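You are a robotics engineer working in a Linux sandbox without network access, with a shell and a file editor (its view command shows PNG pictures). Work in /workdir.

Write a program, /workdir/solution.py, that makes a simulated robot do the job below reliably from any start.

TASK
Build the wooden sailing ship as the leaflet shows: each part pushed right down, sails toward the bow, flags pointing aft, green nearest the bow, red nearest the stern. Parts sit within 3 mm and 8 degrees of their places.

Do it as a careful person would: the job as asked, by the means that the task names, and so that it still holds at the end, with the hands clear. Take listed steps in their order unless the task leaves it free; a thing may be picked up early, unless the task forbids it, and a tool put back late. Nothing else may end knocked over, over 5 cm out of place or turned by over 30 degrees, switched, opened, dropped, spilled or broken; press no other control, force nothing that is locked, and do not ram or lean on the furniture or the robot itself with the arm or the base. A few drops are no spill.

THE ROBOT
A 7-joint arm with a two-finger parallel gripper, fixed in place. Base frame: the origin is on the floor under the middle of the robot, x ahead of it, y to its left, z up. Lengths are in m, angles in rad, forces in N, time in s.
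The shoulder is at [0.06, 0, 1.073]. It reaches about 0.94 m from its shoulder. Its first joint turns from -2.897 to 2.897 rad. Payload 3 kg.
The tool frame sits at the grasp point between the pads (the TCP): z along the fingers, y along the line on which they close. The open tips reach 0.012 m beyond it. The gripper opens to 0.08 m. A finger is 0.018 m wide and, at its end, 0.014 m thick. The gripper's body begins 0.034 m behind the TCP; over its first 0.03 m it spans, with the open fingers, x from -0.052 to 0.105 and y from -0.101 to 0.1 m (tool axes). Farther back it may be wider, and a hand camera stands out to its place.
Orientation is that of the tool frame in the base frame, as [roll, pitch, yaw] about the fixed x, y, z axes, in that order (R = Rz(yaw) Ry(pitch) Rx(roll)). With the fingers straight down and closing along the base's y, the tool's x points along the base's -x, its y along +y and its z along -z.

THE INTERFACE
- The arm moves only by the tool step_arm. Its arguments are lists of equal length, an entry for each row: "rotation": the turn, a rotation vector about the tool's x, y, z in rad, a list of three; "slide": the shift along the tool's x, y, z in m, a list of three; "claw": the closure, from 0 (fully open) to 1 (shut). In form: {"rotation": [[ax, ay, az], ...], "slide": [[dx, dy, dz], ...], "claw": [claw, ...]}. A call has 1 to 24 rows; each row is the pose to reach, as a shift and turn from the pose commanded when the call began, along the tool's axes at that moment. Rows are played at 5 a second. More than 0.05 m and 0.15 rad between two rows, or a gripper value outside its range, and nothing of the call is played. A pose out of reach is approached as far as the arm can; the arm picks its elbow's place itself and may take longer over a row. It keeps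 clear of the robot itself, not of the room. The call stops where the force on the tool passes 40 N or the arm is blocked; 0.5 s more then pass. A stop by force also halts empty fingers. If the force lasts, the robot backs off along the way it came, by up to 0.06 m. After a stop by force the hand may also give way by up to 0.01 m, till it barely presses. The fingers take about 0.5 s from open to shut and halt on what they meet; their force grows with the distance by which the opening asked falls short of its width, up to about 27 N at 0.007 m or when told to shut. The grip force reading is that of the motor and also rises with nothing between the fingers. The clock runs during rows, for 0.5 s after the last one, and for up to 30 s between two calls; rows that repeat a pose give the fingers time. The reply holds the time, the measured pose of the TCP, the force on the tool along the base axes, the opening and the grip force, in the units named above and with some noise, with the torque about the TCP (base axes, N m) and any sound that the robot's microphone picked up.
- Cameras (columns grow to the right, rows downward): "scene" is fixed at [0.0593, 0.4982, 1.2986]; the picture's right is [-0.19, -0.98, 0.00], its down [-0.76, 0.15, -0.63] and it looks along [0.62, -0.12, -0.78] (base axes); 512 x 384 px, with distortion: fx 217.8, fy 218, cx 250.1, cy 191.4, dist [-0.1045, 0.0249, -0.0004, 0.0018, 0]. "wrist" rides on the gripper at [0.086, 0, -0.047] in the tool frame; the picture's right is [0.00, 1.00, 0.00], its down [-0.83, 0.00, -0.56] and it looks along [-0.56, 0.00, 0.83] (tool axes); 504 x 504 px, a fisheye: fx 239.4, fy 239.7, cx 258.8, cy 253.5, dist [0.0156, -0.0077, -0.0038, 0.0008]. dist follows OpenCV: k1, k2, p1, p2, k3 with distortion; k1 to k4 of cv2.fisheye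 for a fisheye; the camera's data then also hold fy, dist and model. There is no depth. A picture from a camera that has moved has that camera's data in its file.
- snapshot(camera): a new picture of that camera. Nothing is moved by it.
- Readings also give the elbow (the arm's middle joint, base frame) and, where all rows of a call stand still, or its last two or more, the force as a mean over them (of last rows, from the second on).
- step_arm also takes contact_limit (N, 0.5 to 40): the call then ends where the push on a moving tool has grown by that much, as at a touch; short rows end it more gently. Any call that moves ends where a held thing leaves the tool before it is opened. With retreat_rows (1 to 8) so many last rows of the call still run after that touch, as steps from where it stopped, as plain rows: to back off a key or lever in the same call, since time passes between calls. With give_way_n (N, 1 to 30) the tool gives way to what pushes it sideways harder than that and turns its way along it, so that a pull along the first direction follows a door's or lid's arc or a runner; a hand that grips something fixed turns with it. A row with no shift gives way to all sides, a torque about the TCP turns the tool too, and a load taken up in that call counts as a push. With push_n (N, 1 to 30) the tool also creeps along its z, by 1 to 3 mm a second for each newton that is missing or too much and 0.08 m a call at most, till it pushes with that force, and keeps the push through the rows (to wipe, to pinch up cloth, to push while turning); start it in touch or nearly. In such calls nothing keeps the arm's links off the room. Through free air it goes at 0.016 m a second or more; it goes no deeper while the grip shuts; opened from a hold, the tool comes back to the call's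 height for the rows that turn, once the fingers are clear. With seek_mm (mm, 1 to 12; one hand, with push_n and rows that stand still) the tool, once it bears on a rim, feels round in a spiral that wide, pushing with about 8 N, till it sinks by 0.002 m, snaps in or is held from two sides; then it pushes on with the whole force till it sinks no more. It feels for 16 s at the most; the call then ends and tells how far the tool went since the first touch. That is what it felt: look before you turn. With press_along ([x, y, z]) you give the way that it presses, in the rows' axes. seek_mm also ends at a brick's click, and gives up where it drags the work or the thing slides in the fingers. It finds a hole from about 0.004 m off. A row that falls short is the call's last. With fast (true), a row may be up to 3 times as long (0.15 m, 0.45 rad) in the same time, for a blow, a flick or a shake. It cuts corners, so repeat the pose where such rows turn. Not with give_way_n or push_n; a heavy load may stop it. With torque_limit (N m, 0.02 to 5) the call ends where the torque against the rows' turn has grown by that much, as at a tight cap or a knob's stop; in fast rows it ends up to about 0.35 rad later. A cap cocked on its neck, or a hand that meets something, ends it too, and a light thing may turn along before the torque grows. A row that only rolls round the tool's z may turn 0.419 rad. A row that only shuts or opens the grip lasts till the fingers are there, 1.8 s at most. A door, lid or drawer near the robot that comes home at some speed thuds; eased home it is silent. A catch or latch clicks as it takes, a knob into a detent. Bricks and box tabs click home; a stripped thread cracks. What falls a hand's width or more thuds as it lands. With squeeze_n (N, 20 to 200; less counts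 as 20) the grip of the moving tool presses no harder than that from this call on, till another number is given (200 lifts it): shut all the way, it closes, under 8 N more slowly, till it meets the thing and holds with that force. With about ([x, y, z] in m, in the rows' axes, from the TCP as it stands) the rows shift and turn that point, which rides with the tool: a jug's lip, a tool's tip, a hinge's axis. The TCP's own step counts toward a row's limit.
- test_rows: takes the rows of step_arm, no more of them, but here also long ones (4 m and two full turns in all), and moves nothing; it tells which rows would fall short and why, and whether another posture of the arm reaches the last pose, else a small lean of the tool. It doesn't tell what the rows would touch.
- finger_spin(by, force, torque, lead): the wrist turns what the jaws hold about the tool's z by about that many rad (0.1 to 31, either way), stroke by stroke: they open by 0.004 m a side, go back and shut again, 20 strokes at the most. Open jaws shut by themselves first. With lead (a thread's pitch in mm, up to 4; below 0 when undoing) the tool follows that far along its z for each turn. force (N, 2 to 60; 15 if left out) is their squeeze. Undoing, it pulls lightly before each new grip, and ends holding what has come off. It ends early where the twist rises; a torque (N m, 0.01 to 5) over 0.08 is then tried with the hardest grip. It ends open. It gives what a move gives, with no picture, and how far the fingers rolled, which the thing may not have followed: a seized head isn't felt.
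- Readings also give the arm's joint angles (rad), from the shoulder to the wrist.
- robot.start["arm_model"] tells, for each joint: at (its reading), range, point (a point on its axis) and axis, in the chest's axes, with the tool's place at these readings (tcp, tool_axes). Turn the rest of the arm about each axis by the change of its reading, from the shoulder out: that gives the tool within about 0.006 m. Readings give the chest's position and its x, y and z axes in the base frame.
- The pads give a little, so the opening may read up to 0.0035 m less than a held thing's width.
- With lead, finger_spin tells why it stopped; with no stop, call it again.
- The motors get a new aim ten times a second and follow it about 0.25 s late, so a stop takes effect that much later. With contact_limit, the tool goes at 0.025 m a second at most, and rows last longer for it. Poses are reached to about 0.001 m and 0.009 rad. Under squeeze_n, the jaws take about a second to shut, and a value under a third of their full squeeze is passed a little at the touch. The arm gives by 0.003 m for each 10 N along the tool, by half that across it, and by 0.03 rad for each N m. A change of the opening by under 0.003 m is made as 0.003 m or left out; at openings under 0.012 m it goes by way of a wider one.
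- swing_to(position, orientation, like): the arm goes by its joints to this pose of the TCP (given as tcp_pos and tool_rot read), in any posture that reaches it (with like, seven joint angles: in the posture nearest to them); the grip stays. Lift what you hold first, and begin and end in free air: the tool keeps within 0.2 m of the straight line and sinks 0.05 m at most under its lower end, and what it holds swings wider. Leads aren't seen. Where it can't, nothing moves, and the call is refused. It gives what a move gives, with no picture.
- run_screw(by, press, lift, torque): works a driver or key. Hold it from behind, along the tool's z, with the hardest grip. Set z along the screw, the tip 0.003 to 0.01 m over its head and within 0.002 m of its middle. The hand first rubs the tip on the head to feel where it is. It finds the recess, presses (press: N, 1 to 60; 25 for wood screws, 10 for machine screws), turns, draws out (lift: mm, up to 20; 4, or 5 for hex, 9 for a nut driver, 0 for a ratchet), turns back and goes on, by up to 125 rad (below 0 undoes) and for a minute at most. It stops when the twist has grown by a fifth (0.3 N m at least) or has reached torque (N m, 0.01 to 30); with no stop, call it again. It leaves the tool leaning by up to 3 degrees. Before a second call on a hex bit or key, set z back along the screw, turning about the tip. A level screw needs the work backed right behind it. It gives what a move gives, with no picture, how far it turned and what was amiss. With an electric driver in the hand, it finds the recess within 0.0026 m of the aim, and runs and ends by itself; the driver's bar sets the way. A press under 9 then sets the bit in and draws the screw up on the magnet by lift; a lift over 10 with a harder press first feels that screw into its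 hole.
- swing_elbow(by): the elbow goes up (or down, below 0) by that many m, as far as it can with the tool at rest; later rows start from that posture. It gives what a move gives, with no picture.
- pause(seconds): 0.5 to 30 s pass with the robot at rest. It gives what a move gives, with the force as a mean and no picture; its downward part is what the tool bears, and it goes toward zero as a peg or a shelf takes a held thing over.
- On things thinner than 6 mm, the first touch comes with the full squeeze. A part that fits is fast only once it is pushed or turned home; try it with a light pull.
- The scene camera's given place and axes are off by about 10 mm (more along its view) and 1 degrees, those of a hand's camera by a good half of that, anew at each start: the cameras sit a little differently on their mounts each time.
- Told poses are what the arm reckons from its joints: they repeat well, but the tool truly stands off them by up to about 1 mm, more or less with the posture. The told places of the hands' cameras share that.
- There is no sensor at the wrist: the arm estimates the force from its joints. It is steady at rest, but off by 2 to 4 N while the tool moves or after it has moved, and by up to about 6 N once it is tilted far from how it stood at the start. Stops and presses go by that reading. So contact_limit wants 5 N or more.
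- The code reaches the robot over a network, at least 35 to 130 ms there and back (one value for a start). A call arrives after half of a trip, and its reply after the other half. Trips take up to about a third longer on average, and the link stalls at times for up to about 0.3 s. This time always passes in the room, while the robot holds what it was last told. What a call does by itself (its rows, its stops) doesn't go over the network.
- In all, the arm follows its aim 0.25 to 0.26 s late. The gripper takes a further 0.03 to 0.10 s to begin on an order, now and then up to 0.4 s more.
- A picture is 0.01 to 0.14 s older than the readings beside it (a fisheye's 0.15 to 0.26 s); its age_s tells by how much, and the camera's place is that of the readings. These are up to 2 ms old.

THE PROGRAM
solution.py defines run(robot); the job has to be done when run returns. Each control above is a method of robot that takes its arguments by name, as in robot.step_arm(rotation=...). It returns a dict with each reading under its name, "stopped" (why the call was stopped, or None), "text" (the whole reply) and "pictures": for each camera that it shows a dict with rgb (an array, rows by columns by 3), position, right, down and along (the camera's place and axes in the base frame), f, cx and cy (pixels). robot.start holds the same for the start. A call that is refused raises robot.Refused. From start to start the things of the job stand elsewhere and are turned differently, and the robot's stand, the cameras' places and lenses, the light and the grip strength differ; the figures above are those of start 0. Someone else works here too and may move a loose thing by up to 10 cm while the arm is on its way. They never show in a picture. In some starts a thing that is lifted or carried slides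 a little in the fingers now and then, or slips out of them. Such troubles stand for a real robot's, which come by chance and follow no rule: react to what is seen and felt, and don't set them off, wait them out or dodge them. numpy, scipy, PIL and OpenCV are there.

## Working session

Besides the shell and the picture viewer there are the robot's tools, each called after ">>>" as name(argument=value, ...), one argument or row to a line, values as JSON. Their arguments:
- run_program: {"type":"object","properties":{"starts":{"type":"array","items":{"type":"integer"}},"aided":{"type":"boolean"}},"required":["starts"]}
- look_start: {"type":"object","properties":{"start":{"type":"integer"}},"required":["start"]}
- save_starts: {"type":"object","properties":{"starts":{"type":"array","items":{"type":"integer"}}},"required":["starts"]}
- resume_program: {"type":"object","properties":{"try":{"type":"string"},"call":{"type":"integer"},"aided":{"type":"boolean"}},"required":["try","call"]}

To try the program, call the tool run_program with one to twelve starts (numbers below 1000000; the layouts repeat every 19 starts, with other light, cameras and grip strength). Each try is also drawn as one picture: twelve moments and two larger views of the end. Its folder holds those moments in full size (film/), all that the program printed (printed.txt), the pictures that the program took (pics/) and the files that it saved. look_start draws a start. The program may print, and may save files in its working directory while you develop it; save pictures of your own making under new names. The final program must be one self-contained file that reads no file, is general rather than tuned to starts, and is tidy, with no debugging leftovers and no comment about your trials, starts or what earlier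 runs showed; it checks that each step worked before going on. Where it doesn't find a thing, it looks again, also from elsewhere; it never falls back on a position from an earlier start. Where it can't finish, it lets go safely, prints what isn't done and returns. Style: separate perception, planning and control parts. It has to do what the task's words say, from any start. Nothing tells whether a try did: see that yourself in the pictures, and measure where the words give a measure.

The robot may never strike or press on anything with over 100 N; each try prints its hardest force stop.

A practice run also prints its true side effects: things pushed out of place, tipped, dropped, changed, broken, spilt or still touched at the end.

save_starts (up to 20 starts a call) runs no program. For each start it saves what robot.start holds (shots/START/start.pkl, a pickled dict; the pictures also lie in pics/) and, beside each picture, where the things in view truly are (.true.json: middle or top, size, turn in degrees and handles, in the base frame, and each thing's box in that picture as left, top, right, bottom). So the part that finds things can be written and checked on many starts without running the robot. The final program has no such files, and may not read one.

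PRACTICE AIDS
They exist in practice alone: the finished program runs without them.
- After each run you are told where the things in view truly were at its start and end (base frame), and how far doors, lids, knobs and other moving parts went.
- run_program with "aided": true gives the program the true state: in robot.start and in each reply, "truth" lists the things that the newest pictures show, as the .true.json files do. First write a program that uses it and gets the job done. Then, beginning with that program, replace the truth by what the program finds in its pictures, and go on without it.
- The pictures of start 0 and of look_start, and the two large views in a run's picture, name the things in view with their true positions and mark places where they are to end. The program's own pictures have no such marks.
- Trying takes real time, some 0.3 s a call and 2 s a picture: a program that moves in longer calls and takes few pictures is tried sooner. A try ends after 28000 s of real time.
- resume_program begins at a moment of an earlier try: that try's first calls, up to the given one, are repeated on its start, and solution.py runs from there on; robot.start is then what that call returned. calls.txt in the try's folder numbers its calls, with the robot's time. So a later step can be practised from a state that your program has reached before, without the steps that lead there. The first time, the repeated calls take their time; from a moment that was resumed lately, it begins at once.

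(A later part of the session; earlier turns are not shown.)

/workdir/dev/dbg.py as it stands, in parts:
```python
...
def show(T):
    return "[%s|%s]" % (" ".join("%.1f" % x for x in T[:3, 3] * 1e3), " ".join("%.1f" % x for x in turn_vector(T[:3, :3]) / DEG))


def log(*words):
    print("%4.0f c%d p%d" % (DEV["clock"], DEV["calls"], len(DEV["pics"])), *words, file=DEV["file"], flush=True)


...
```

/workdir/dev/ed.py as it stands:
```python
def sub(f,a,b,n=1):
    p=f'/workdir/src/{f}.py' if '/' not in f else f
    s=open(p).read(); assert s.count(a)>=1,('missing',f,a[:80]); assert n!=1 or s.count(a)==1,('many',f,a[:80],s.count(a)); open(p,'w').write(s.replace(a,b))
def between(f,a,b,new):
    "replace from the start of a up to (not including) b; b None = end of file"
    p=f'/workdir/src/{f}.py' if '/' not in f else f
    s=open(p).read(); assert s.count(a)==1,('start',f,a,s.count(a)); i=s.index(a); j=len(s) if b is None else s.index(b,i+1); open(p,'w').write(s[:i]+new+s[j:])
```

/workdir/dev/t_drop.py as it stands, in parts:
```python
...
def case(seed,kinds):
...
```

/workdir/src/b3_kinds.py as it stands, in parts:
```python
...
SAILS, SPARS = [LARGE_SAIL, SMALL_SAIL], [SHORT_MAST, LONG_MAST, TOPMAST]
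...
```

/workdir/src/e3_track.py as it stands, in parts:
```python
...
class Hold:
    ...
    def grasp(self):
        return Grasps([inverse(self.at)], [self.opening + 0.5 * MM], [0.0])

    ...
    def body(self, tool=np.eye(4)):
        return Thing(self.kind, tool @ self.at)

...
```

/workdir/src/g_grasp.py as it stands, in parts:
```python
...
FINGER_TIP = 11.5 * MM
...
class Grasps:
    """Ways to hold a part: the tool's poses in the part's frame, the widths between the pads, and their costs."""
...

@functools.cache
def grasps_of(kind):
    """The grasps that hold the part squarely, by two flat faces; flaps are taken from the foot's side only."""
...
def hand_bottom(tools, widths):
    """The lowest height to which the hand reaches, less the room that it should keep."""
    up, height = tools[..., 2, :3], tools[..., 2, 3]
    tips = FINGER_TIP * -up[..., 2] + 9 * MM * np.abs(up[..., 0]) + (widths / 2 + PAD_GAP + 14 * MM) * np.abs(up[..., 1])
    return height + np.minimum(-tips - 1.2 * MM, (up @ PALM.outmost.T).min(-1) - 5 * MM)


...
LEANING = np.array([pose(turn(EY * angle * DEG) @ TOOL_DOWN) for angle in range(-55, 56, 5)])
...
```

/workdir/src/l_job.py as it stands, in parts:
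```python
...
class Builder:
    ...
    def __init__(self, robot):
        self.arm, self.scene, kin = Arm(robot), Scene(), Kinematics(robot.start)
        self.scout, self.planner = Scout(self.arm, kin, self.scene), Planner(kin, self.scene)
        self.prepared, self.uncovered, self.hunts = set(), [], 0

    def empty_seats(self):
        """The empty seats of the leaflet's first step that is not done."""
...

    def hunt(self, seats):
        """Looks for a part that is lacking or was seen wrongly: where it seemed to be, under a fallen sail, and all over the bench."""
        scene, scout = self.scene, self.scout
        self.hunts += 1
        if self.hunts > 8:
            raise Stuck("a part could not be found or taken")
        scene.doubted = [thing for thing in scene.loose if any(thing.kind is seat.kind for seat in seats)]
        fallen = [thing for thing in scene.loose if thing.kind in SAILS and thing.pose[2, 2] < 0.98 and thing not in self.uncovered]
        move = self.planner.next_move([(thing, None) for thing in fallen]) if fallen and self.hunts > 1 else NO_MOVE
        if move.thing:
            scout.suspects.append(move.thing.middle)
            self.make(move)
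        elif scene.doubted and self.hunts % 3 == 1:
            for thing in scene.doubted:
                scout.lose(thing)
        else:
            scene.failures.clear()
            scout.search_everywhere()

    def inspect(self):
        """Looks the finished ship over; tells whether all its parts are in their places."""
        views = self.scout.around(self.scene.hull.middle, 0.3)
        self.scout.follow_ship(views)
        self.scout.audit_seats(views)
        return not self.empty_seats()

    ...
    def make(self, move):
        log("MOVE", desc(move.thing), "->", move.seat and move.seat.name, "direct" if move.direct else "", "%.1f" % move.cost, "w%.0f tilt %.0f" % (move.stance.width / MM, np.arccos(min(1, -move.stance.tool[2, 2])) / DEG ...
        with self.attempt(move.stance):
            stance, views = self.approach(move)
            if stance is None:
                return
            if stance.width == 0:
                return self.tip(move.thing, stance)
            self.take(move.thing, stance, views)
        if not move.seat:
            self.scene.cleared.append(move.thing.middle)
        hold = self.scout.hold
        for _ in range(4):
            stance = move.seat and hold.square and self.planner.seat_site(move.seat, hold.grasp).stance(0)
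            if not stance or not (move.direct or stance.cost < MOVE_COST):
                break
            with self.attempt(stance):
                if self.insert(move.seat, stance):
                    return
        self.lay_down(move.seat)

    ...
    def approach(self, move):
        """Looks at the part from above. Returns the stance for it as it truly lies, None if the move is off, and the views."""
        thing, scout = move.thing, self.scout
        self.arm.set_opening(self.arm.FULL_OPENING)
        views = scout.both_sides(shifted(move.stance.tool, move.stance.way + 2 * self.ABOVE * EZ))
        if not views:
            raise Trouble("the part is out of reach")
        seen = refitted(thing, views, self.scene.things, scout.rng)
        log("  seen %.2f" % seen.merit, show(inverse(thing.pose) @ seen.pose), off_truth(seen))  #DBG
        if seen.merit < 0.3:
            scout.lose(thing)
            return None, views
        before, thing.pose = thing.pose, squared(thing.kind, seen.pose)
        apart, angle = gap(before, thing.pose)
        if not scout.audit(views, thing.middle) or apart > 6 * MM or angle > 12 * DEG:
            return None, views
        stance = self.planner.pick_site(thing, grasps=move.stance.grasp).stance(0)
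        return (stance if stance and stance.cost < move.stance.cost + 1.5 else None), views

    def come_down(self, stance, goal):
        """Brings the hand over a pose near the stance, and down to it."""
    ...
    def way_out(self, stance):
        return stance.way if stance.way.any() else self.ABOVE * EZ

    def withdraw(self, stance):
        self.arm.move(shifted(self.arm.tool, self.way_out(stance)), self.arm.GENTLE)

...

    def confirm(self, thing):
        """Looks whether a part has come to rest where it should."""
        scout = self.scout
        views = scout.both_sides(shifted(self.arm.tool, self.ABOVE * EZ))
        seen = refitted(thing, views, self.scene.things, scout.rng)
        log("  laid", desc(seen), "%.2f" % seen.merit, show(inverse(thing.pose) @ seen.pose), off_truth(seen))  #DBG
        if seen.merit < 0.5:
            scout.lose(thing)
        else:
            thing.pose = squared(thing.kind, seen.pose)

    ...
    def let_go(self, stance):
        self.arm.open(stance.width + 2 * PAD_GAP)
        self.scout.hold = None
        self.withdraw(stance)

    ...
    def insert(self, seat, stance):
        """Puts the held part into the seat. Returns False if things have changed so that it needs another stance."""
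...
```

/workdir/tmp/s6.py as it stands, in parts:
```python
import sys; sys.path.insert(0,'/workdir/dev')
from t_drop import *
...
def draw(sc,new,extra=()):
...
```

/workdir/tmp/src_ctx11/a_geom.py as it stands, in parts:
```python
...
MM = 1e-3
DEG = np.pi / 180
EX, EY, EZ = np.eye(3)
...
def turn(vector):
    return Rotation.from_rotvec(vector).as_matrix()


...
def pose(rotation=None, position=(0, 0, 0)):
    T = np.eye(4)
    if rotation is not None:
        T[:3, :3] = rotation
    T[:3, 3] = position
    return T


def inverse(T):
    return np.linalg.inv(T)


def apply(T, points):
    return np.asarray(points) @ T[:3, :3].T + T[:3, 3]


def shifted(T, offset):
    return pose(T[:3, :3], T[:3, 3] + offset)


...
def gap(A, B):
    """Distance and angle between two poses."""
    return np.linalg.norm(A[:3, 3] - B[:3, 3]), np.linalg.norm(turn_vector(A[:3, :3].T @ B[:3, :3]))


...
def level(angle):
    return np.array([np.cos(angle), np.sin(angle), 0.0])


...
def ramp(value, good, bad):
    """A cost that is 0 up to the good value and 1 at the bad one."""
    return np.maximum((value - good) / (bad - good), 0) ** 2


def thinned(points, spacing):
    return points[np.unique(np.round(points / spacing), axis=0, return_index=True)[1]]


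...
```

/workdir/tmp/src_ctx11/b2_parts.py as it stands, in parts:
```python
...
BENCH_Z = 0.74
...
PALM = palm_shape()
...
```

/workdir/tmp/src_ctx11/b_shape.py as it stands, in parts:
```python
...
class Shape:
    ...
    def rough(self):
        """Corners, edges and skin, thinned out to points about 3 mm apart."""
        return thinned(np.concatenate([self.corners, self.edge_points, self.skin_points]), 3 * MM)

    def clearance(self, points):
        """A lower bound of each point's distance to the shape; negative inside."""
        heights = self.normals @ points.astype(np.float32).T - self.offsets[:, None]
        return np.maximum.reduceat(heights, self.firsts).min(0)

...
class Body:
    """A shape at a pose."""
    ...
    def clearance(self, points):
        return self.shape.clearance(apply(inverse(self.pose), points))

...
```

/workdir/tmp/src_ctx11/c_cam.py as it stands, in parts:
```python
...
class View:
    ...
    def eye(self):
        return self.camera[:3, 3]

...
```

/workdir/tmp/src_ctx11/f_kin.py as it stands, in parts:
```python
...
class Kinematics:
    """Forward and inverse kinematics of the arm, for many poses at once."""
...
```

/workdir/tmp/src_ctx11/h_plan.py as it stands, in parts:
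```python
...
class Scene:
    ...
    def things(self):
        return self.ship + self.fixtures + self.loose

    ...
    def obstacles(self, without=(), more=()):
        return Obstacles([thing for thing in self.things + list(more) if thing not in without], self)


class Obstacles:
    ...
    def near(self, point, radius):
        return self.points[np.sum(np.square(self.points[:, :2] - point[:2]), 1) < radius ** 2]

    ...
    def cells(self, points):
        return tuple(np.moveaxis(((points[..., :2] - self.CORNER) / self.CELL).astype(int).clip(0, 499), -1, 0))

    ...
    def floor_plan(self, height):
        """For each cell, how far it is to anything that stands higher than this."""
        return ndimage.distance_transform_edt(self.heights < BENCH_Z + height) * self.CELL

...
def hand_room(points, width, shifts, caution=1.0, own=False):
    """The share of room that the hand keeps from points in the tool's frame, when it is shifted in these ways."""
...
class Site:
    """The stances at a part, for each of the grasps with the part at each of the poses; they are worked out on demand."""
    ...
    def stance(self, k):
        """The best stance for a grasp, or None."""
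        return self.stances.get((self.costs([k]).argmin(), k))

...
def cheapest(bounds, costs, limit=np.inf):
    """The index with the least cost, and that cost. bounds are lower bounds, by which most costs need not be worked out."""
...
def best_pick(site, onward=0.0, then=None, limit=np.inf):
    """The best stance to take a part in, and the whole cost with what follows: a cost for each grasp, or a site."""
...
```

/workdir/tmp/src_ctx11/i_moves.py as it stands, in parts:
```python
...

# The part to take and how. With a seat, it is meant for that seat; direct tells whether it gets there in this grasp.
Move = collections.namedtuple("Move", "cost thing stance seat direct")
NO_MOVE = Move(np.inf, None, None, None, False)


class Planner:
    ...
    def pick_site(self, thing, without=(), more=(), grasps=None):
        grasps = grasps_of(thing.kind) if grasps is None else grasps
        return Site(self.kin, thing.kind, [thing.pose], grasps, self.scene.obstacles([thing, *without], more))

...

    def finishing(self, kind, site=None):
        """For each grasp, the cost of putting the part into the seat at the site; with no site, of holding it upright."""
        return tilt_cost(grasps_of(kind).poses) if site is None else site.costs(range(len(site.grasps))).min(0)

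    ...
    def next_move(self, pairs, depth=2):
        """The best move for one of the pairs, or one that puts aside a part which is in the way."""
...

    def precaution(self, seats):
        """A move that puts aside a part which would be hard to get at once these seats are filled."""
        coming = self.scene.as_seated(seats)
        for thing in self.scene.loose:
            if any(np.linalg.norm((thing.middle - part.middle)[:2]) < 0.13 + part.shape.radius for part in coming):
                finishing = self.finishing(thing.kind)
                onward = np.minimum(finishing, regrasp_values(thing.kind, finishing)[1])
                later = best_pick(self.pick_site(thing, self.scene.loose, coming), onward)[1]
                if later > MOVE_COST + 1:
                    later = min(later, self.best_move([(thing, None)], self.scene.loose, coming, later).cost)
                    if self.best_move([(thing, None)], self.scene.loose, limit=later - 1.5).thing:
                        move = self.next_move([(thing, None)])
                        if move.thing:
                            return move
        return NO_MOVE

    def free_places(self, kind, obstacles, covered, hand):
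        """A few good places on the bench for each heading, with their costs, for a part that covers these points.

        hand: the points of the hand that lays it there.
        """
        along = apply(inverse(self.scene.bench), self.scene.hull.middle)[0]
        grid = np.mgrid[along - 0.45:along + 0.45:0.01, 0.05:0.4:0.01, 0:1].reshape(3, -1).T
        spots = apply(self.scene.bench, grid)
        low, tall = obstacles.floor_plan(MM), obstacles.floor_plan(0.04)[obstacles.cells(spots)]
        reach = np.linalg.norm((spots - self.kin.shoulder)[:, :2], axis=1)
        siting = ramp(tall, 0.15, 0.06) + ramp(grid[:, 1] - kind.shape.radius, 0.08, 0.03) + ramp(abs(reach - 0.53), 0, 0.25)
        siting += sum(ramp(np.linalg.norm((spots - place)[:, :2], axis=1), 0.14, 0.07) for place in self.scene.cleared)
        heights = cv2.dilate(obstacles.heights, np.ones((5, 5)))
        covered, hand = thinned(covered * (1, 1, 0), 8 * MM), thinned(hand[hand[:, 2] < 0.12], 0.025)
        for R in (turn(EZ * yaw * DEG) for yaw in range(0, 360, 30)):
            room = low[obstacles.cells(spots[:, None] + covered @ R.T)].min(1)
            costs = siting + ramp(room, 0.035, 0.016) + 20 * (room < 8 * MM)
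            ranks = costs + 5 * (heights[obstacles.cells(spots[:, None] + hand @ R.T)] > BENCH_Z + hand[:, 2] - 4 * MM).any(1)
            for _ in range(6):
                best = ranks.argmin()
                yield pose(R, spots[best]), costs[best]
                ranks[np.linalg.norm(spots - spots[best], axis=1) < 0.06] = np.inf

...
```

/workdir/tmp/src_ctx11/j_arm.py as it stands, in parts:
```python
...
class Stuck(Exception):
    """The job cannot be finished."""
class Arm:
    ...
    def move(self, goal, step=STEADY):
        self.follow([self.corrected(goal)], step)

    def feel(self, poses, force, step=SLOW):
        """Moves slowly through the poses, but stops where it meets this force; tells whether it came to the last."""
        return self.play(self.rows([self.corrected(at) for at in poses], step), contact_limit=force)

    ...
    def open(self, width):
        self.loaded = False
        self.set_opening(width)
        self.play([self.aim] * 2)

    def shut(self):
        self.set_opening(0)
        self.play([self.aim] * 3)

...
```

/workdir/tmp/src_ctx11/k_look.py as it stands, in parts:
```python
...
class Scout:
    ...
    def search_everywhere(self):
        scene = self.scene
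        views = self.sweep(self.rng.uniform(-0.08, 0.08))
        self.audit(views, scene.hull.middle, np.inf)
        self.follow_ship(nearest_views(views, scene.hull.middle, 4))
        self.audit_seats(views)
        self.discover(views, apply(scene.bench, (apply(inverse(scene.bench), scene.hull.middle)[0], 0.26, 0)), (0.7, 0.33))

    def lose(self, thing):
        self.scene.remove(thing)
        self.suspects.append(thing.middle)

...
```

View /workdir/tmp/a.png

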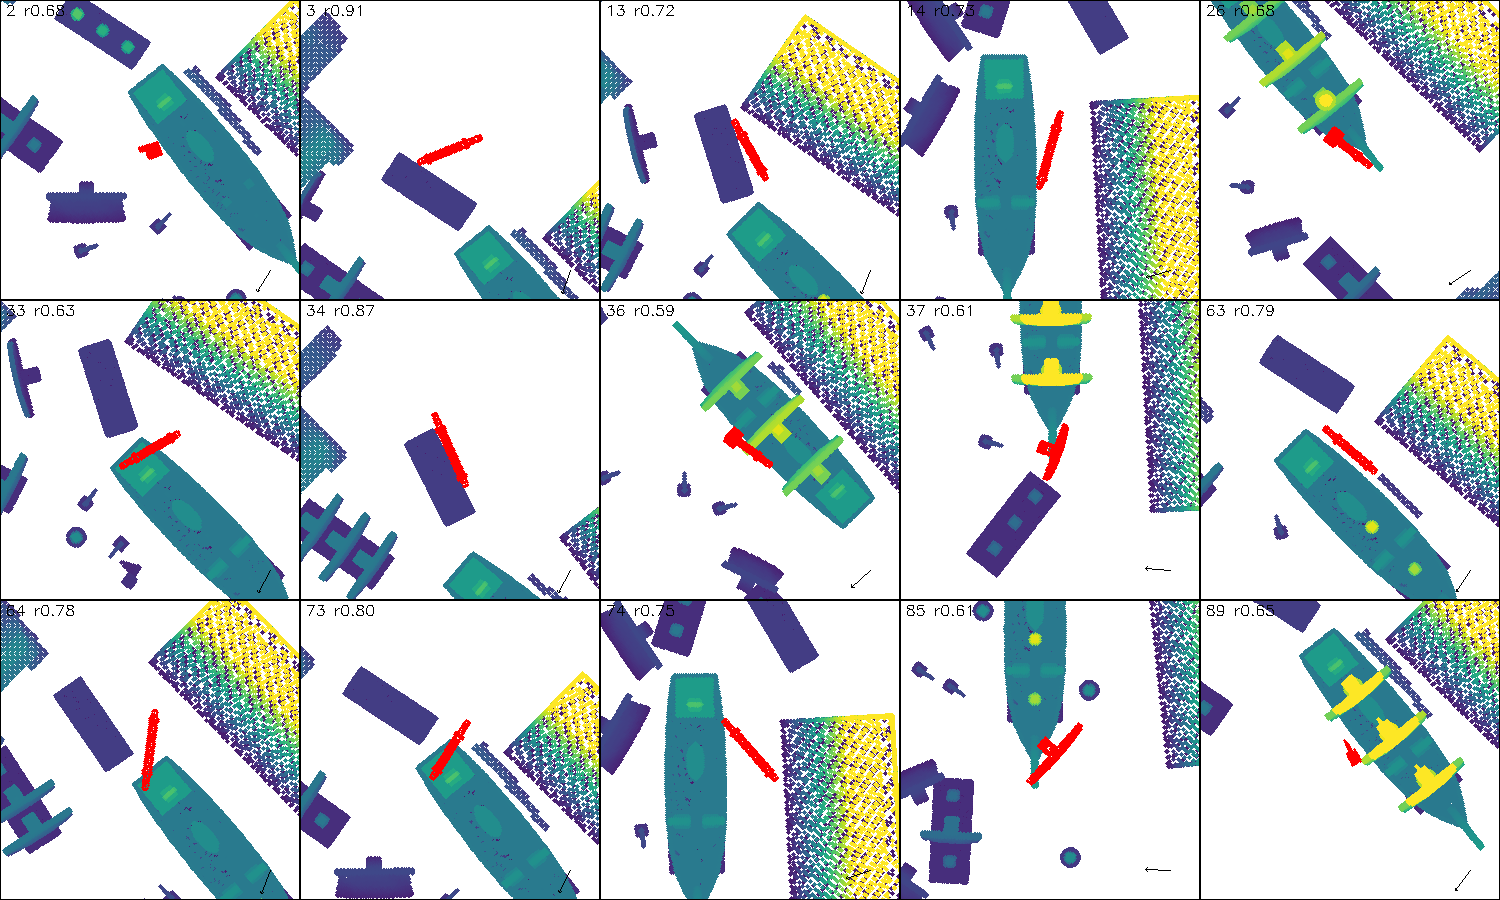

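```bash
cd /workdir; python - <<'E'
import sys; sys.path.insert(0,'dev')
from ed import *
sub('g_grasp','''@functools.cache
def regrasp_tables(kind):''','''def shoving_fingers(thing, way):
    """Poses of the shut fingers behind a part, at its middle or at its hindmost point, from which they can shove it that way."""
    points = apply(thing.pose, thing.shape.rough) * (1, 1, 0)
    ahead, aside = points @ way, np.abs((points - thing.middle) @ np.cross(way, EZ))
    spots, rows = points[[np.argmin(ahead + aside), np.argmin(ahead)]], []
    for spot, room, yaw, lean in itertools.product(spots, (20, 32), np.arange(0, 360, 20) * DEG, LEANING[1::5]):
        R = turn(EZ * yaw) @ lean[:3, :3]
        tip = spot - room * MM * way + (BENCH_Z + 2.5 * MM + 9 * MM * abs(R[2, 0])) * EZ
        rows.append((inverse(thing.pose) @ pose(R, tip - FINGER_TIP * R[:, 2]), 0.0, room / 20))
    return Grasps(*zip(*rows))


@functools.cache
def regrasp_tables(kind):''')
sub('i_moves','''# The part to take and how. With a seat, it is meant for that seat; direct tells whether it gets there in this grasp.
Move = collections.namedtuple("Move", "cost thing stance seat direct")
NO_MOVE = Move(np.inf, None, None, None, False)
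''','''# The part to take and how. With a seat, it is meant for that seat; direct tells whether it gets there in this grasp.
# With a shove, the part is not taken but pushed by so much.
Move = collections.namedtuple("Move", "cost thing stance seat direct shove", defaults=[None, None, None, False, None])
NO_MOVE = Move(np.inf)
''')
sub('i_moves','''    def finishing(self, kind, site=None):''','''    def shoving(self, thing):
        """The best move that shoves a part which cannot be taken toward the open."""
        def costs(picks, _):
            values = given[picks] + start.costs(picks)[0]
            values[values < best.cost] += later.costs(picks[values < best.cost]).max(0, initial=0)
            return values

        best, everything, others = NO_MOVE, self.scene.obstacles(), self.scene.obstacles([thing])
        nearby, tall = others.near(thing.middle, 0.2), others.floor_plan(0.04)
        for way in map(level, np.arange(0, 360, 20) * DEG):
            bodies = [Body(thing.shape, shifted(thing.pose, length * way)) for length in (0.03, 0.06, 0.09)]
            if all(body.clearance(nearby).min(initial=1) > 0 for body in bodies):
                fingers = shoving_fingers(thing, way)
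                start = Site(self.kin, thing.kind, [thing.pose], fingers, everything)
                later = Site(self.kin, thing.kind, [body.pose for body in bodies], fingers, others)
                given = fingers.costs + 4 * self.siting(thing.kind, bodies[-1].middle, tall[others.cells(bodies[-1].middle)])
                k, cost = cheapest(given + 2 * start.bounds[0], costs, best.cost)
                best = best if k is None else Move(cost, thing, start.stance(k), shove=0.09 * way)
        return best

    def siting(self, kind, spots, room):
        """The cost of having a part lie at spots with this room to tall things: it is best in the open, well on the bench, in easy reach."""
        inward, reach = apply(inverse(self.scene.bench), spots)[..., 1], np.linalg.norm((spots - self.kin.shoulder)[..., :2], axis=-1)
        return ramp(room, 0.15, 0.06) + ramp(inward - kind.shape.radius, 0.08, 0.03) + ramp(abs(reach - 0.53), 0, 0.25)

    def finishing(self, kind, site=None):''')
between('i_moves','''        low, tall = obstacles.floor_plan(MM)''','''        siting += sum(''','''        low, siting = obstacles.floor_plan(MM), self.siting(kind, spots, obstacles.floor_plan(0.04)[obstacles.cells(spots)])
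''')
between('l_job','    def hunt(self, seats):','    def inspect(self):','''    def hunt(self, seats):
        """Goes after a part that is lacking or cannot be taken: looks at it anew, shoves it, lifts fallen sails, searches the bench."""
        scene, scout = self.scene, self.scout
        self.hunts += 1
        if self.hunts > 10:
            raise Stuck("a part could not be found or taken")
        scene.doubted = [thing for thing in scene.loose if any(thing.kind is seat.kind for seat in seats)]
        fallen = [thing for thing in scene.loose if thing.kind in SAILS and thing.pose[2, 2] < 0.98 and thing not in self.uncovered]
        if scene.doubted and self.hunts % 5 == 1:
            for thing in scene.doubted:
                scout.lose(thing)
        elif self.hunts % 5 and (move := self.planner.shove_out(scene.doubted)).thing:
            self.make(move)
        elif self.hunts > 1 and (move := self.planner.next_move([(thing, None) for thing in fallen])).thing:
            scout.suspects.append(move.thing.middle)
            self.make(move)
        else:
            scene.failures.clear()
            scout.search_everywhere()

''')
sub('i_moves','''    def precaution(self, seats):''','''    def shove_out(self, things):
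        """The best move that shoves one of the parts; at need the hand goes closer to things."""
        for self.scene.caution, thing in itertools.product((1.0, 0.1), things):
            if (move := self.shoving(thing)).thing:
                return move
        self.scene.caution = 1.0
        return NO_MOVE

    def precaution(self, seats):''')
sub('l_job','''            if stance.width == 0:
''','''            if move.shove is not None:
                return self.shove(move.thing, stance, move.shove)
            if stance.width == 0:
''')
sub('l_job','''    def confirm(self, thing):''','''    def shove(self, thing, stance, way):
        """Pushes a part over the bench with the shut fingers; it has to be found anew after that."""
        self.come_down(stance, stance.tool)
        self.arm.feel([shifted(stance.tool, way)], 7, self.arm.GENTLE)
        log("  shoved", show(inverse(shifted(stance.tool, way)) @ self.arm.tool), self.arm.reply["force"])  #DBG
        self.scene.failures.append(stance.tool)
        self.arm.move(shifted(self.arm.tool, -0.1 * way), self.arm.GENTLE)
        self.withdraw(stance)
        thing.pose = shifted(thing.pose, way / 2)
        self.scout.lose(thing)

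    def confirm(self, thing):''')
sub('l_job','''        return (stance if stance and stance.cost < move.stance.cost + 1.5 else None), views
''','''        if stance and stance.cost < move.stance.cost + 1.5:
            return stance, views
        if thing is self.passed_over and apart < 2.5 * MM:
            thing.pose = before
            return move.stance, views
        self.passed_over = thing
        return None, views
''')
sub('l_job','''        self.prepared, self.uncovered, self.hunts = set(), [], 0
''','''        self.prepared, self.uncovered, self.hunts = set(), [], 0
        self.passed_over = None  # the last part for which a close look called for another stance; once is enough
''')
E
cat > tmp/s7.py <<'E'
import sys; sys.path.insert(0,'/workdir/dev'); sys.path.insert(0,'/workdir/tmp')
from s6 import *
ims=[]
for seed in (2,3,13,14,26,33,34,36,37,63,64,73,74,85,89):
    r,sc,new,seats=case(seed,K); t=time.time(); pl=Planner(Kinematics(r.d['start']),sc); mv=pl.shove_out([new]); extra=[]
    if mv.thing:
        T=mv.stance.tool; extra=[(apply(T,PALM.rough[::3]),(150,150,150)),(apply(T,np.mgrid[-9:10:3,-14:15:3,11:12].reshape(3,-1).T*MM),(255,0,0)),(apply(T,FINGER_TIP*EZ)+np.outer(np.linspace(0,1,20),mv.shove),(255,0,255))]
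    im=draw(sc,new,extra); cv2.putText(im,'%d %.1f c%.1f %.0fs tilt %.0f'%(seed,mv.cost,sc.caution,time.time()-t,np.degrees(np.arccos(-T[2,2])) if mv.thing else 0),(5,15),0,.5,(0,0,0)); ims.append(im)
cv2.imwrite('tmp/a.png',np.vstack([np.hstack(ims[k:k+5]) for k in (0,5,10)]))
E
time OMP_NUM_THREADS=1 timeout 550 python tmp/s7.py
```

```text
real	2m37.686s
user	2m37.325s
sys	0m0.303s
```

View /workdir/tmp/a.png

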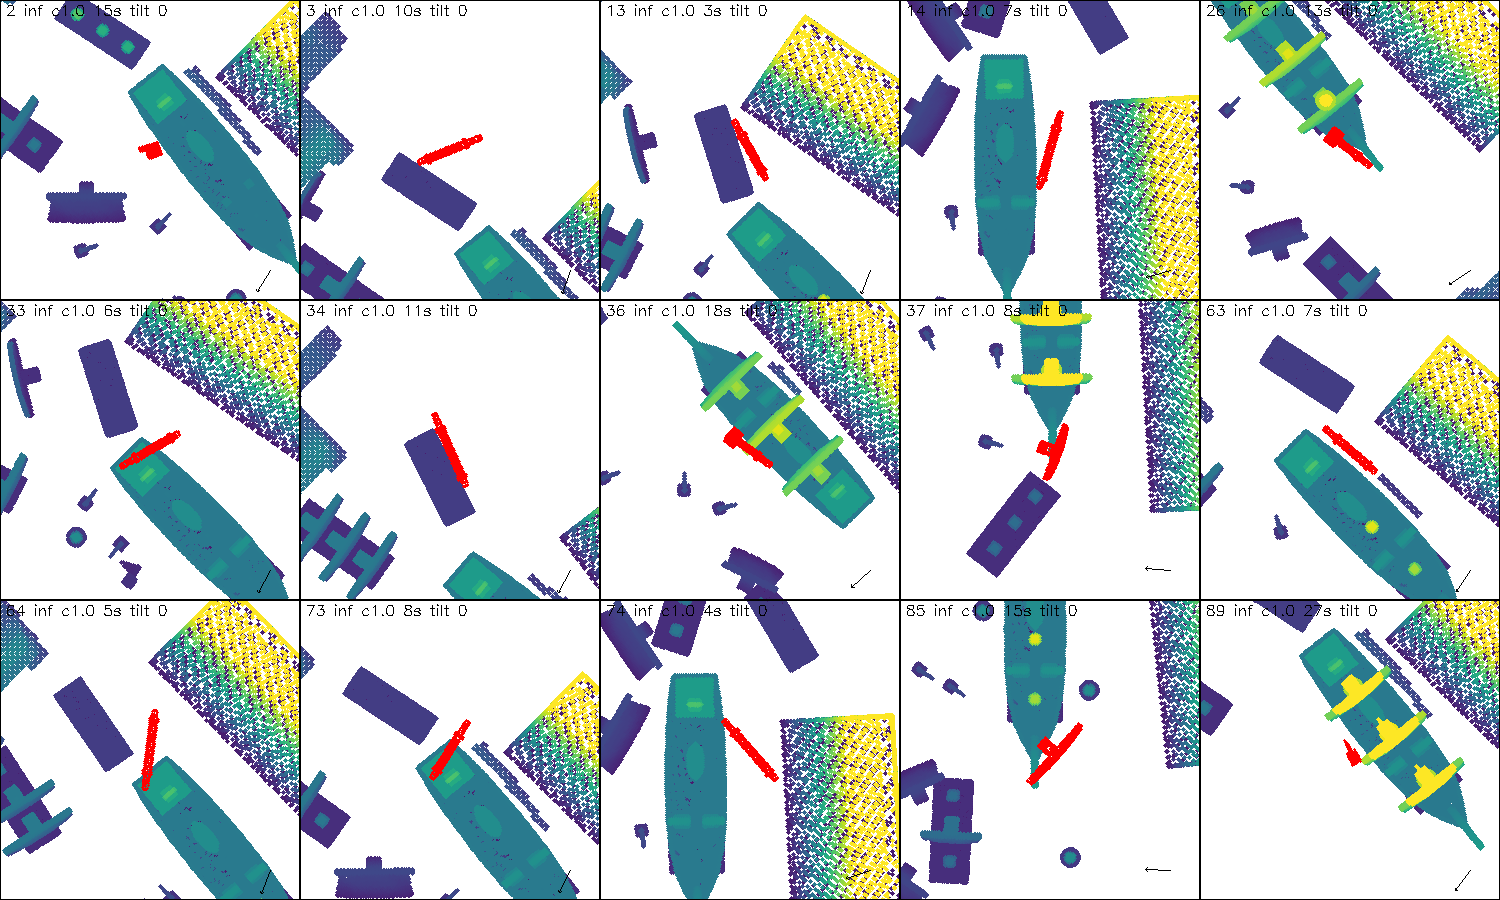

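```bash
cd /workdir; cat > tmp/s8.py <<'E'
import sys; sys.path.insert(0,'/workdir/dev'); sys.path.insert(0,'/workdir/tmp')
from s6 import *
for seed in (60,2,37,85):
    r,sc,thing,seats=case(seed,K); pl=Planner(Kinematics(r.d['start']),sc); sc.caution=.1
    everything, others = sc.obstacles(), sc.obstacles([thing]); nearby=others.near(thing.middle,.2); out=[]
    for a in range(0,360,40):
        way=level(a*DEG); bodies = [Body(thing.shape, shifted(thing.pose, length * way)) for length in (0.03, 0.06, 0.09)]
        f=shoving_fingers(thing,way); st=Site(pl.kin,thing.kind,[thing.pose],f,everything); la=Site(pl.kin,thing.kind,[b.pose for b in bodies],f,others)
        ok=np.flatnonzero(np.isfinite(st.bounds[0]))
        at0=sum(hand_room(apply(inverse(st.tools[0,k]),st.points[0]).astype(np.float32),0,np.zeros((1,3)),.1)>0 for k in ok)
        c=st.costs(range(len(f)))[0]; g=np.flatnonzero(np.isfinite(c))
        out.append('%d:%.0f %d/%d/%d/%d'%(a,min(b.clearance(nearby).min() for b in bodies)*1e3,len(ok),at0,len(g),np.isfinite(la.costs(g).max(0,initial=0)).sum()))
    print(seed,*out,sep='  ')
E
time OMP_NUM_THREADS=1 timeout 550 python tmp/s8.py; sed -n '/def hull_shape/,/^def /p;/def finger_shape/,/^def /p' src/b2_parts.py
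```

```text
60  0:-3 216/107/75/34  40:21 216/94/48/24  80:34 216/32/20/17  120:26 216/46/34/24  160:54 216/77/73/40  200:39 216/91/76/26  240:11 216/152/146/24  280:-8 216/153/136/17  320:-4 216/132/99/15
2  0:-5 216/26/26/0  40:-5 216/29/29/0  80:-6 216/18/18/0  120:4 216/6/6/0  160:22 216/0/0/0  200:14 216/0/0/0  240:3 216/0/0/0  280:9 216/0/0/0  320:-5 216/12/12/0
37  0:21 216/8/8/0  40:18 216/0/0/0  80:-5 216/0/0/0  120:-1 216/12/9/0  160:1 216/19/16/0  200:-1 216/18/8/0  240:-5 216/5/0/0  280:-5 216/0/0/0  320:5 216/8/4/0
85  0:22 216/8/5/0  40:7 216/14/6/0  80:-6 216/18/6/0  120:-4 216/23/12/0  160:-1 216/27/23/0  200:0 216/18/16/0  240:13 216/0/0/0  280:23 216/0/0/0  320:28 216/0/0/0
def hull_shape():
    deck = np.array(mirrored(RAIL, DECK)) * (0.995, 0.98, 1)
    plank = deck - 0.5 * EZ
    solids = [Solid([deck * (0.85, 0.4, 0.3), deck * (0.97, 0.93, 0.65), plank], DARK, outlined=False),
              Solid([plank, deck], PINE, outlined=False),
              box((-126, 136), 86, (0, 12), DARK, outlined=False),
              box((-110, 120), 30, (12, 25), DARK, outlined=False),
              rod((165, 0, 71.5), (245.5, 0, 97.7), 4, TEAK, 2.6)]
    solids += [stud(x, y, DECK, DECK + 8) for x, y in ((-170, 0), (-138, 0), (-58, 0), (-38, 0), (52, 24), (52, -24))]
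    solids += [hole(x, 8.2, DECK) for x in MAST_X]
    rail = mirrored(RAIL, DECK + 1.4)
    return Shape(solids, 3 * MM, [rail + rail[:1]])


def cabin_shape():
def finger_shape():
    """The finger on the tool's +y side; the face of its pad is at y = 0."""
    return Shape([box(17.8, (0, 13.6), (-8, 11), DARK),
                  Solid([rectangle(-9, 9, 7, 14, -6.5), rectangle(-10.5, 10.5, 15, 25.5, -23)], GREY),
                  box(21, (10, 25.5), (-36, -23), GREY)])


def palm_shape():
real	0m50.652s
user	0m50.345s
sys	0m0.280s
```

```bash
cd /workdir; python - <<'E'
import sys; sys.path.insert(0,'dev')
from ed import *
between('g_grasp','def shoving_fingers(thing, way):','@functools.cache\ndef regrasp_tables','''def nips(thing):
    """Grasps that take whatever bit of the part comes between the pads; they do only to drag it."""
    skin, rows = apply(thing.pose, thing.shape.rough), [(np.eye(4), 0, np.inf)]
    for yaw, lean in itertools.product(np.arange(0, 360, 15) * DEG, LEANING[[2, 5, 11, 17, 20]]):
        R = turn(EZ * yaw) @ lean[:3, :3]
        points, lowest = skin @ R, 2 * BENCH_Z + 0.5 * MM - hand_bottom(pose(R, BENCH_Z * EZ), 0)
        for spot in thinned(np.c_[skin[:, :2], np.maximum(skin[:, 2], lowest)], 0.012) @ R:
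            x, y, z = (points - spot).T
            between_jaws = (np.abs(x) < 11 * MM) & (z < FINGER_TIP + 2 * MM) & (np.abs(y) < 0.05)
            on_pads = (np.abs(x) < 7 * MM) & (np.abs(z - 2 * MM) < 7 * MM) & between_jaws
            if on_pads.sum() > 5 and z.min() > -0.028 and 5 * MM < (width := np.ptp(y[between_jaws])) < 0.068:
                at = pose(R, R @ (spot + EY * (y[between_jaws].min() + width / 2)))
                rows.append((inverse(thing.pose) @ at, width, 10 / on_pads.sum() + (width - np.ptp(y[on_pads])) / (5 * MM)))
    return Grasps(*zip(*rows))


''')
between('i_moves','    def shoving(self, thing):','    def siting(self','''    def dragging(self, thing):
        """The best move that drags a part which cannot be taken toward the open."""
        best, grasps, obstacles = NO_MOVE, nips(thing), self.scene.obstacles([thing])
        start, nearby = self.pick_site(thing, grasps=grasps), obstacles.near(thing.middle, 0.2)
        for way in (length * level(angle) for angle in np.arange(0, 360, 30) * DEG for length in (0.05, 0.09)):
            bodies = [Body(thing.shape, shifted(thing.pose, share * way)) for share in (0.3, 0.65, 1)]
            if all(body.clearance(nearby).min(initial=1) > 0 for body in bodies):
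                siting = self.siting(thing.kind, bodies[-1].middle, obstacles.floor_plan(0.04)[obstacles.cells(bodies[-1].middle)])
                stance, cost = best_pick(start, 4 * siting, Site(self.kin, thing.kind, [bodies[-1].pose], grasps, obstacles), best.cost)
                best = Move(cost, thing, stance, drag=way) if stance else best
        return best

''')
sub('i_moves','# With a shove, the part is not taken but pushed by so much.','# With a drag, the part is only pulled over the bench by so much.')
sub('i_moves','seat direct shove','seat direct drag')
sub('i_moves','''    def shove_out(self, things):
        """The best move that shoves one''','''    def drag_out(self, things):
        """The best move that drags out one''')
sub('i_moves','self.shoving(thing)','self.dragging(thing)')
sub('l_job','shove_out','drag_out')
sub('l_job','looks at it anew, shoves it,','looks at it anew, drags it out,')
sub('l_job','''            if move.shove is not None:
                return self.shove(move.thing, stance, move.shove)
''','''            if move.drag is not None:
                return self.drag(move.thing, stance, move.drag)
''')
between('l_job','    def shove(self, thing, stance, way):','    def confirm(self','''    def drag(self, thing, stance, way):
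        """Pulls a part over the bench by whatever the fingers get hold of; it has to be found anew after that."""
        arm = self.arm
        self.come_down(stance, shifted(stance.tool, self.way_out(stance)))
        self.scene.failures.append(stance.tool)
        if arm.feel([stance.tool], 8) or gap(arm.tool, stance.tool)[0] < 3 * MM:
            arm.shut()
            log("  nipped", arm.opening, arm.reply["force"])  #DBG
            arm.feel([shifted(arm.tool, 2 * MM * EZ), shifted(arm.tool, way + 2 * MM * EZ)], 7)
            log("  dragged", show(inverse(shifted(stance.tool, way)) @ self.arm.tool), arm.opening, arm.reply["force"])  #DBG
            thing.pose = shifted(thing.pose, way)
        self.let_go(stance)
        self.scout.lose(thing)

''')
E
grep -n "def thinned" -A5 src/*.py | head; sed -i 's/shove_out/drag_out/; s/mv.shove/mv.drag/' tmp/s7.py; time OMP_NUM_THREADS=1 timeout 570 python tmp/s7.py
```

```text
src/a_geom.py:89:def thinned(points, spacing):
src/a_geom.py-90-    return points[np.unique(np.round(points / spacing), axis=0, return_index=True)[1]]
src/a_geom.py-91-
src/a_geom.py-92-
src/a_geom.py-93-def aligning(a, b):
src/a_geom.py-94-    """The smallest rotation that takes direction a to direction b."""
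real	2m23.801s
user	2m23.527s
sys	0m0.244s
```

View /workdir/tmp/a.png

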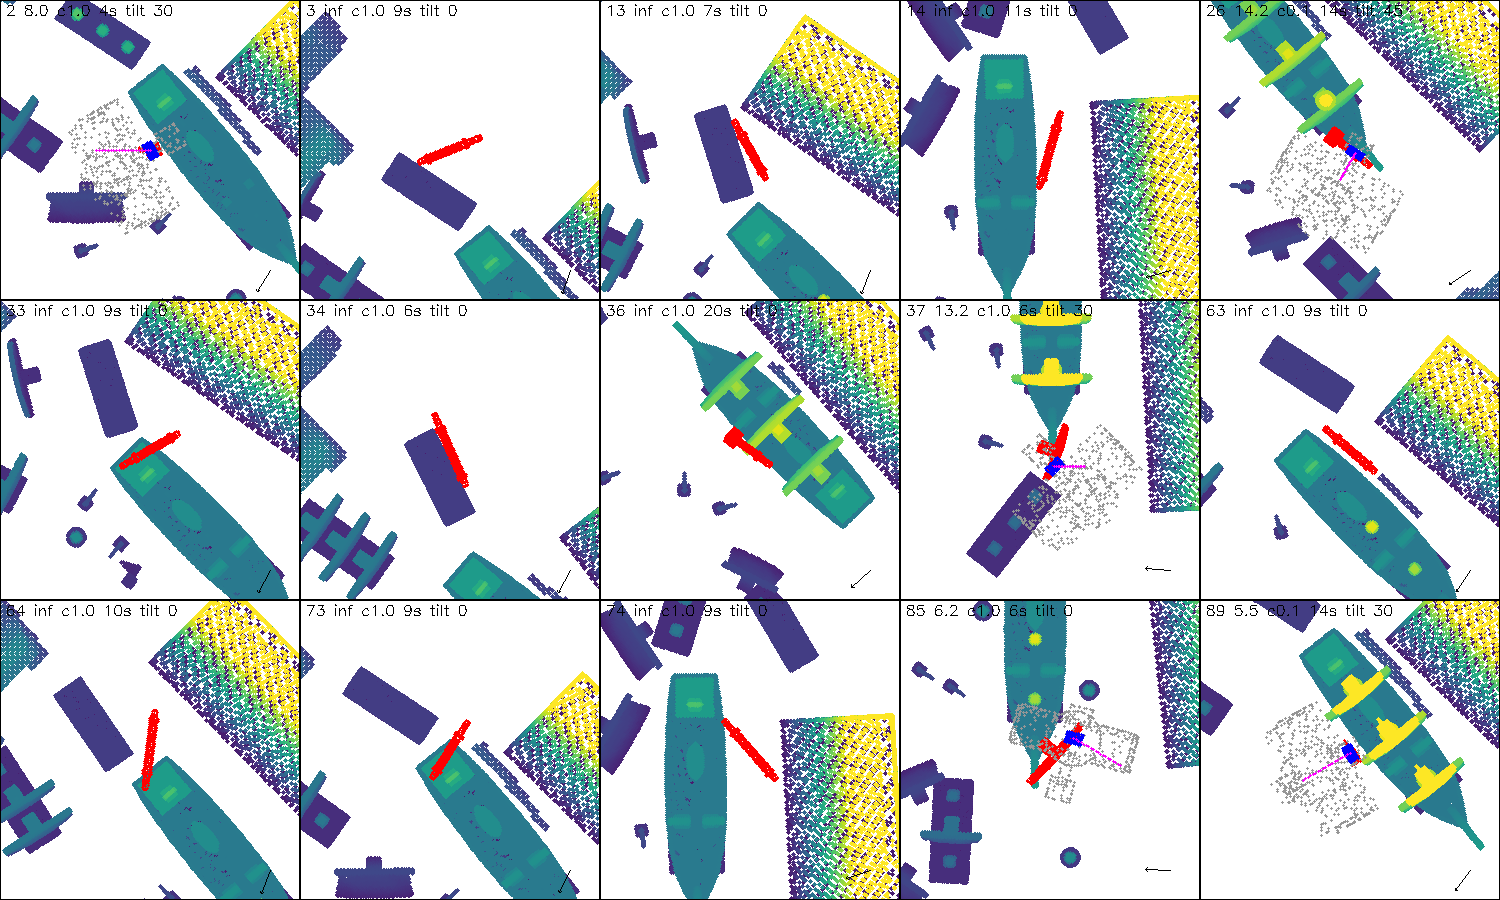

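```bash
cd /workdir && ls && wc -l src/*.py && cat dev/m_drop.py && cat dev/build.py
```

```text
dev
pics
runs
shots
solution.py
src
start0
tmp
   100 src/a_geom.py
   130 src/b2_parts.py
   112 src/b3_kinds.py
   183 src/b_shape.py
   134 src/c_cam.py
   107 src/d_fit.py
   128 src/e2_room.py
   134 src/e3_track.py
   291 src/e_find.py
    94 src/f_kin.py
   273 src/g_grasp.py
   250 src/h_plan.py
   221 src/i_moves.py
   142 src/j_arm.py
   253 src/k_look.py
   363 src/l_job.py
  2915 total


DROP_RNG = np.random.default_rng(os.getpid())
DROPPED = collections.Counter()
DROP_PLAN = {BOAT: 1, HELM: 1, CANNON: 1, SHORT_MAST: 1, LONG_MAST: 1, TOPMAST: 2, FLAGS[0]: 1, FLAGS[2]: 1}
plain_take = Builder.take


def dropping_take(self, thing, stance, views):
    plain_take(self, thing, stance, views)
    if thing.pose[2, 2] > 0.98 and DROPPED[thing.kind] < DROP_PLAN.get(thing.kind, 0):
        DROPPED[thing.kind] += 1
        arm = self.arm
        goal = arm.tool.copy()
        share = DROP_RNG.uniform(0.1, 0.6)
        goal[:2, 3] += share * (self.scene.hull.middle - goal[:3, 3])[:2]
        goal[2, 3] += DROP_RNG.uniform(0.0, 0.06)
        goal[:3, :3] = turn(DROP_RNG.normal(0, 0.2, 3) * (1, 1, 0)) @ goal[:3, :3]
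        self.scout.travel(goal)
        log("DROP", thing.kind.name, show(arm.tool))
        arm.open(0.05)
        arm.play([arm.aim] * 3)
        raise Trouble("dropped for practice")


Builder.take = dropping_take
import os,sys,glob,pickle,base64,zlib,re
ORDER=['a_geom','b_shape','b2_parts','b3_kinds','c_cam','d_fit','e_find','e2_room','e3_track','f_kin','g_grasp','h_plan','i_moves','j_arm','k_look','l_job']
def source(): return '\n\n\n'.join(open(f'/workdir/src/{f}.py').read().strip('\n') for f in ORDER)+'\n'
if __name__=='__main__':
    s=source()
    if sys.argv[1:2]==['final']:
        s=''.join(l for l in s.splitlines(True) if not l.rstrip().endswith('#DBG')).replace('          scout.survey()','        scout.survey()')
    else:
        res='None'
        if len(sys.argv)>2:
            d=pickle.load(open(glob.glob(f'/workdir/runs/{sys.argv[1]}*/state.pkl')[0],'rb'))
            st=[x for x in d['states'] if x['call']==int(sys.argv[2])][0]
            res='pickle.loads(zlib.decompress(base64.b64decode(%r)))'%base64.b64encode(zlib.compress(pickle.dumps(dict(state=st,start=d['start']))))
        s+=open('/workdir/dev/dbg.py').read()+(open('/workdir/dev/m_%s.py'%os.environ['MODE']).read() if 'MODE' in os.environ else '')+'\nLIMIT = %s\n'%os.environ.get('LIMIT',55)+'\nimport zlib, base64\nRESUME = '+res+'\n'
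    compile(s,'solution.py','exec'); open('/workdir/solution.py','w').write(s); print(len(s.splitlines()),'lines')
```

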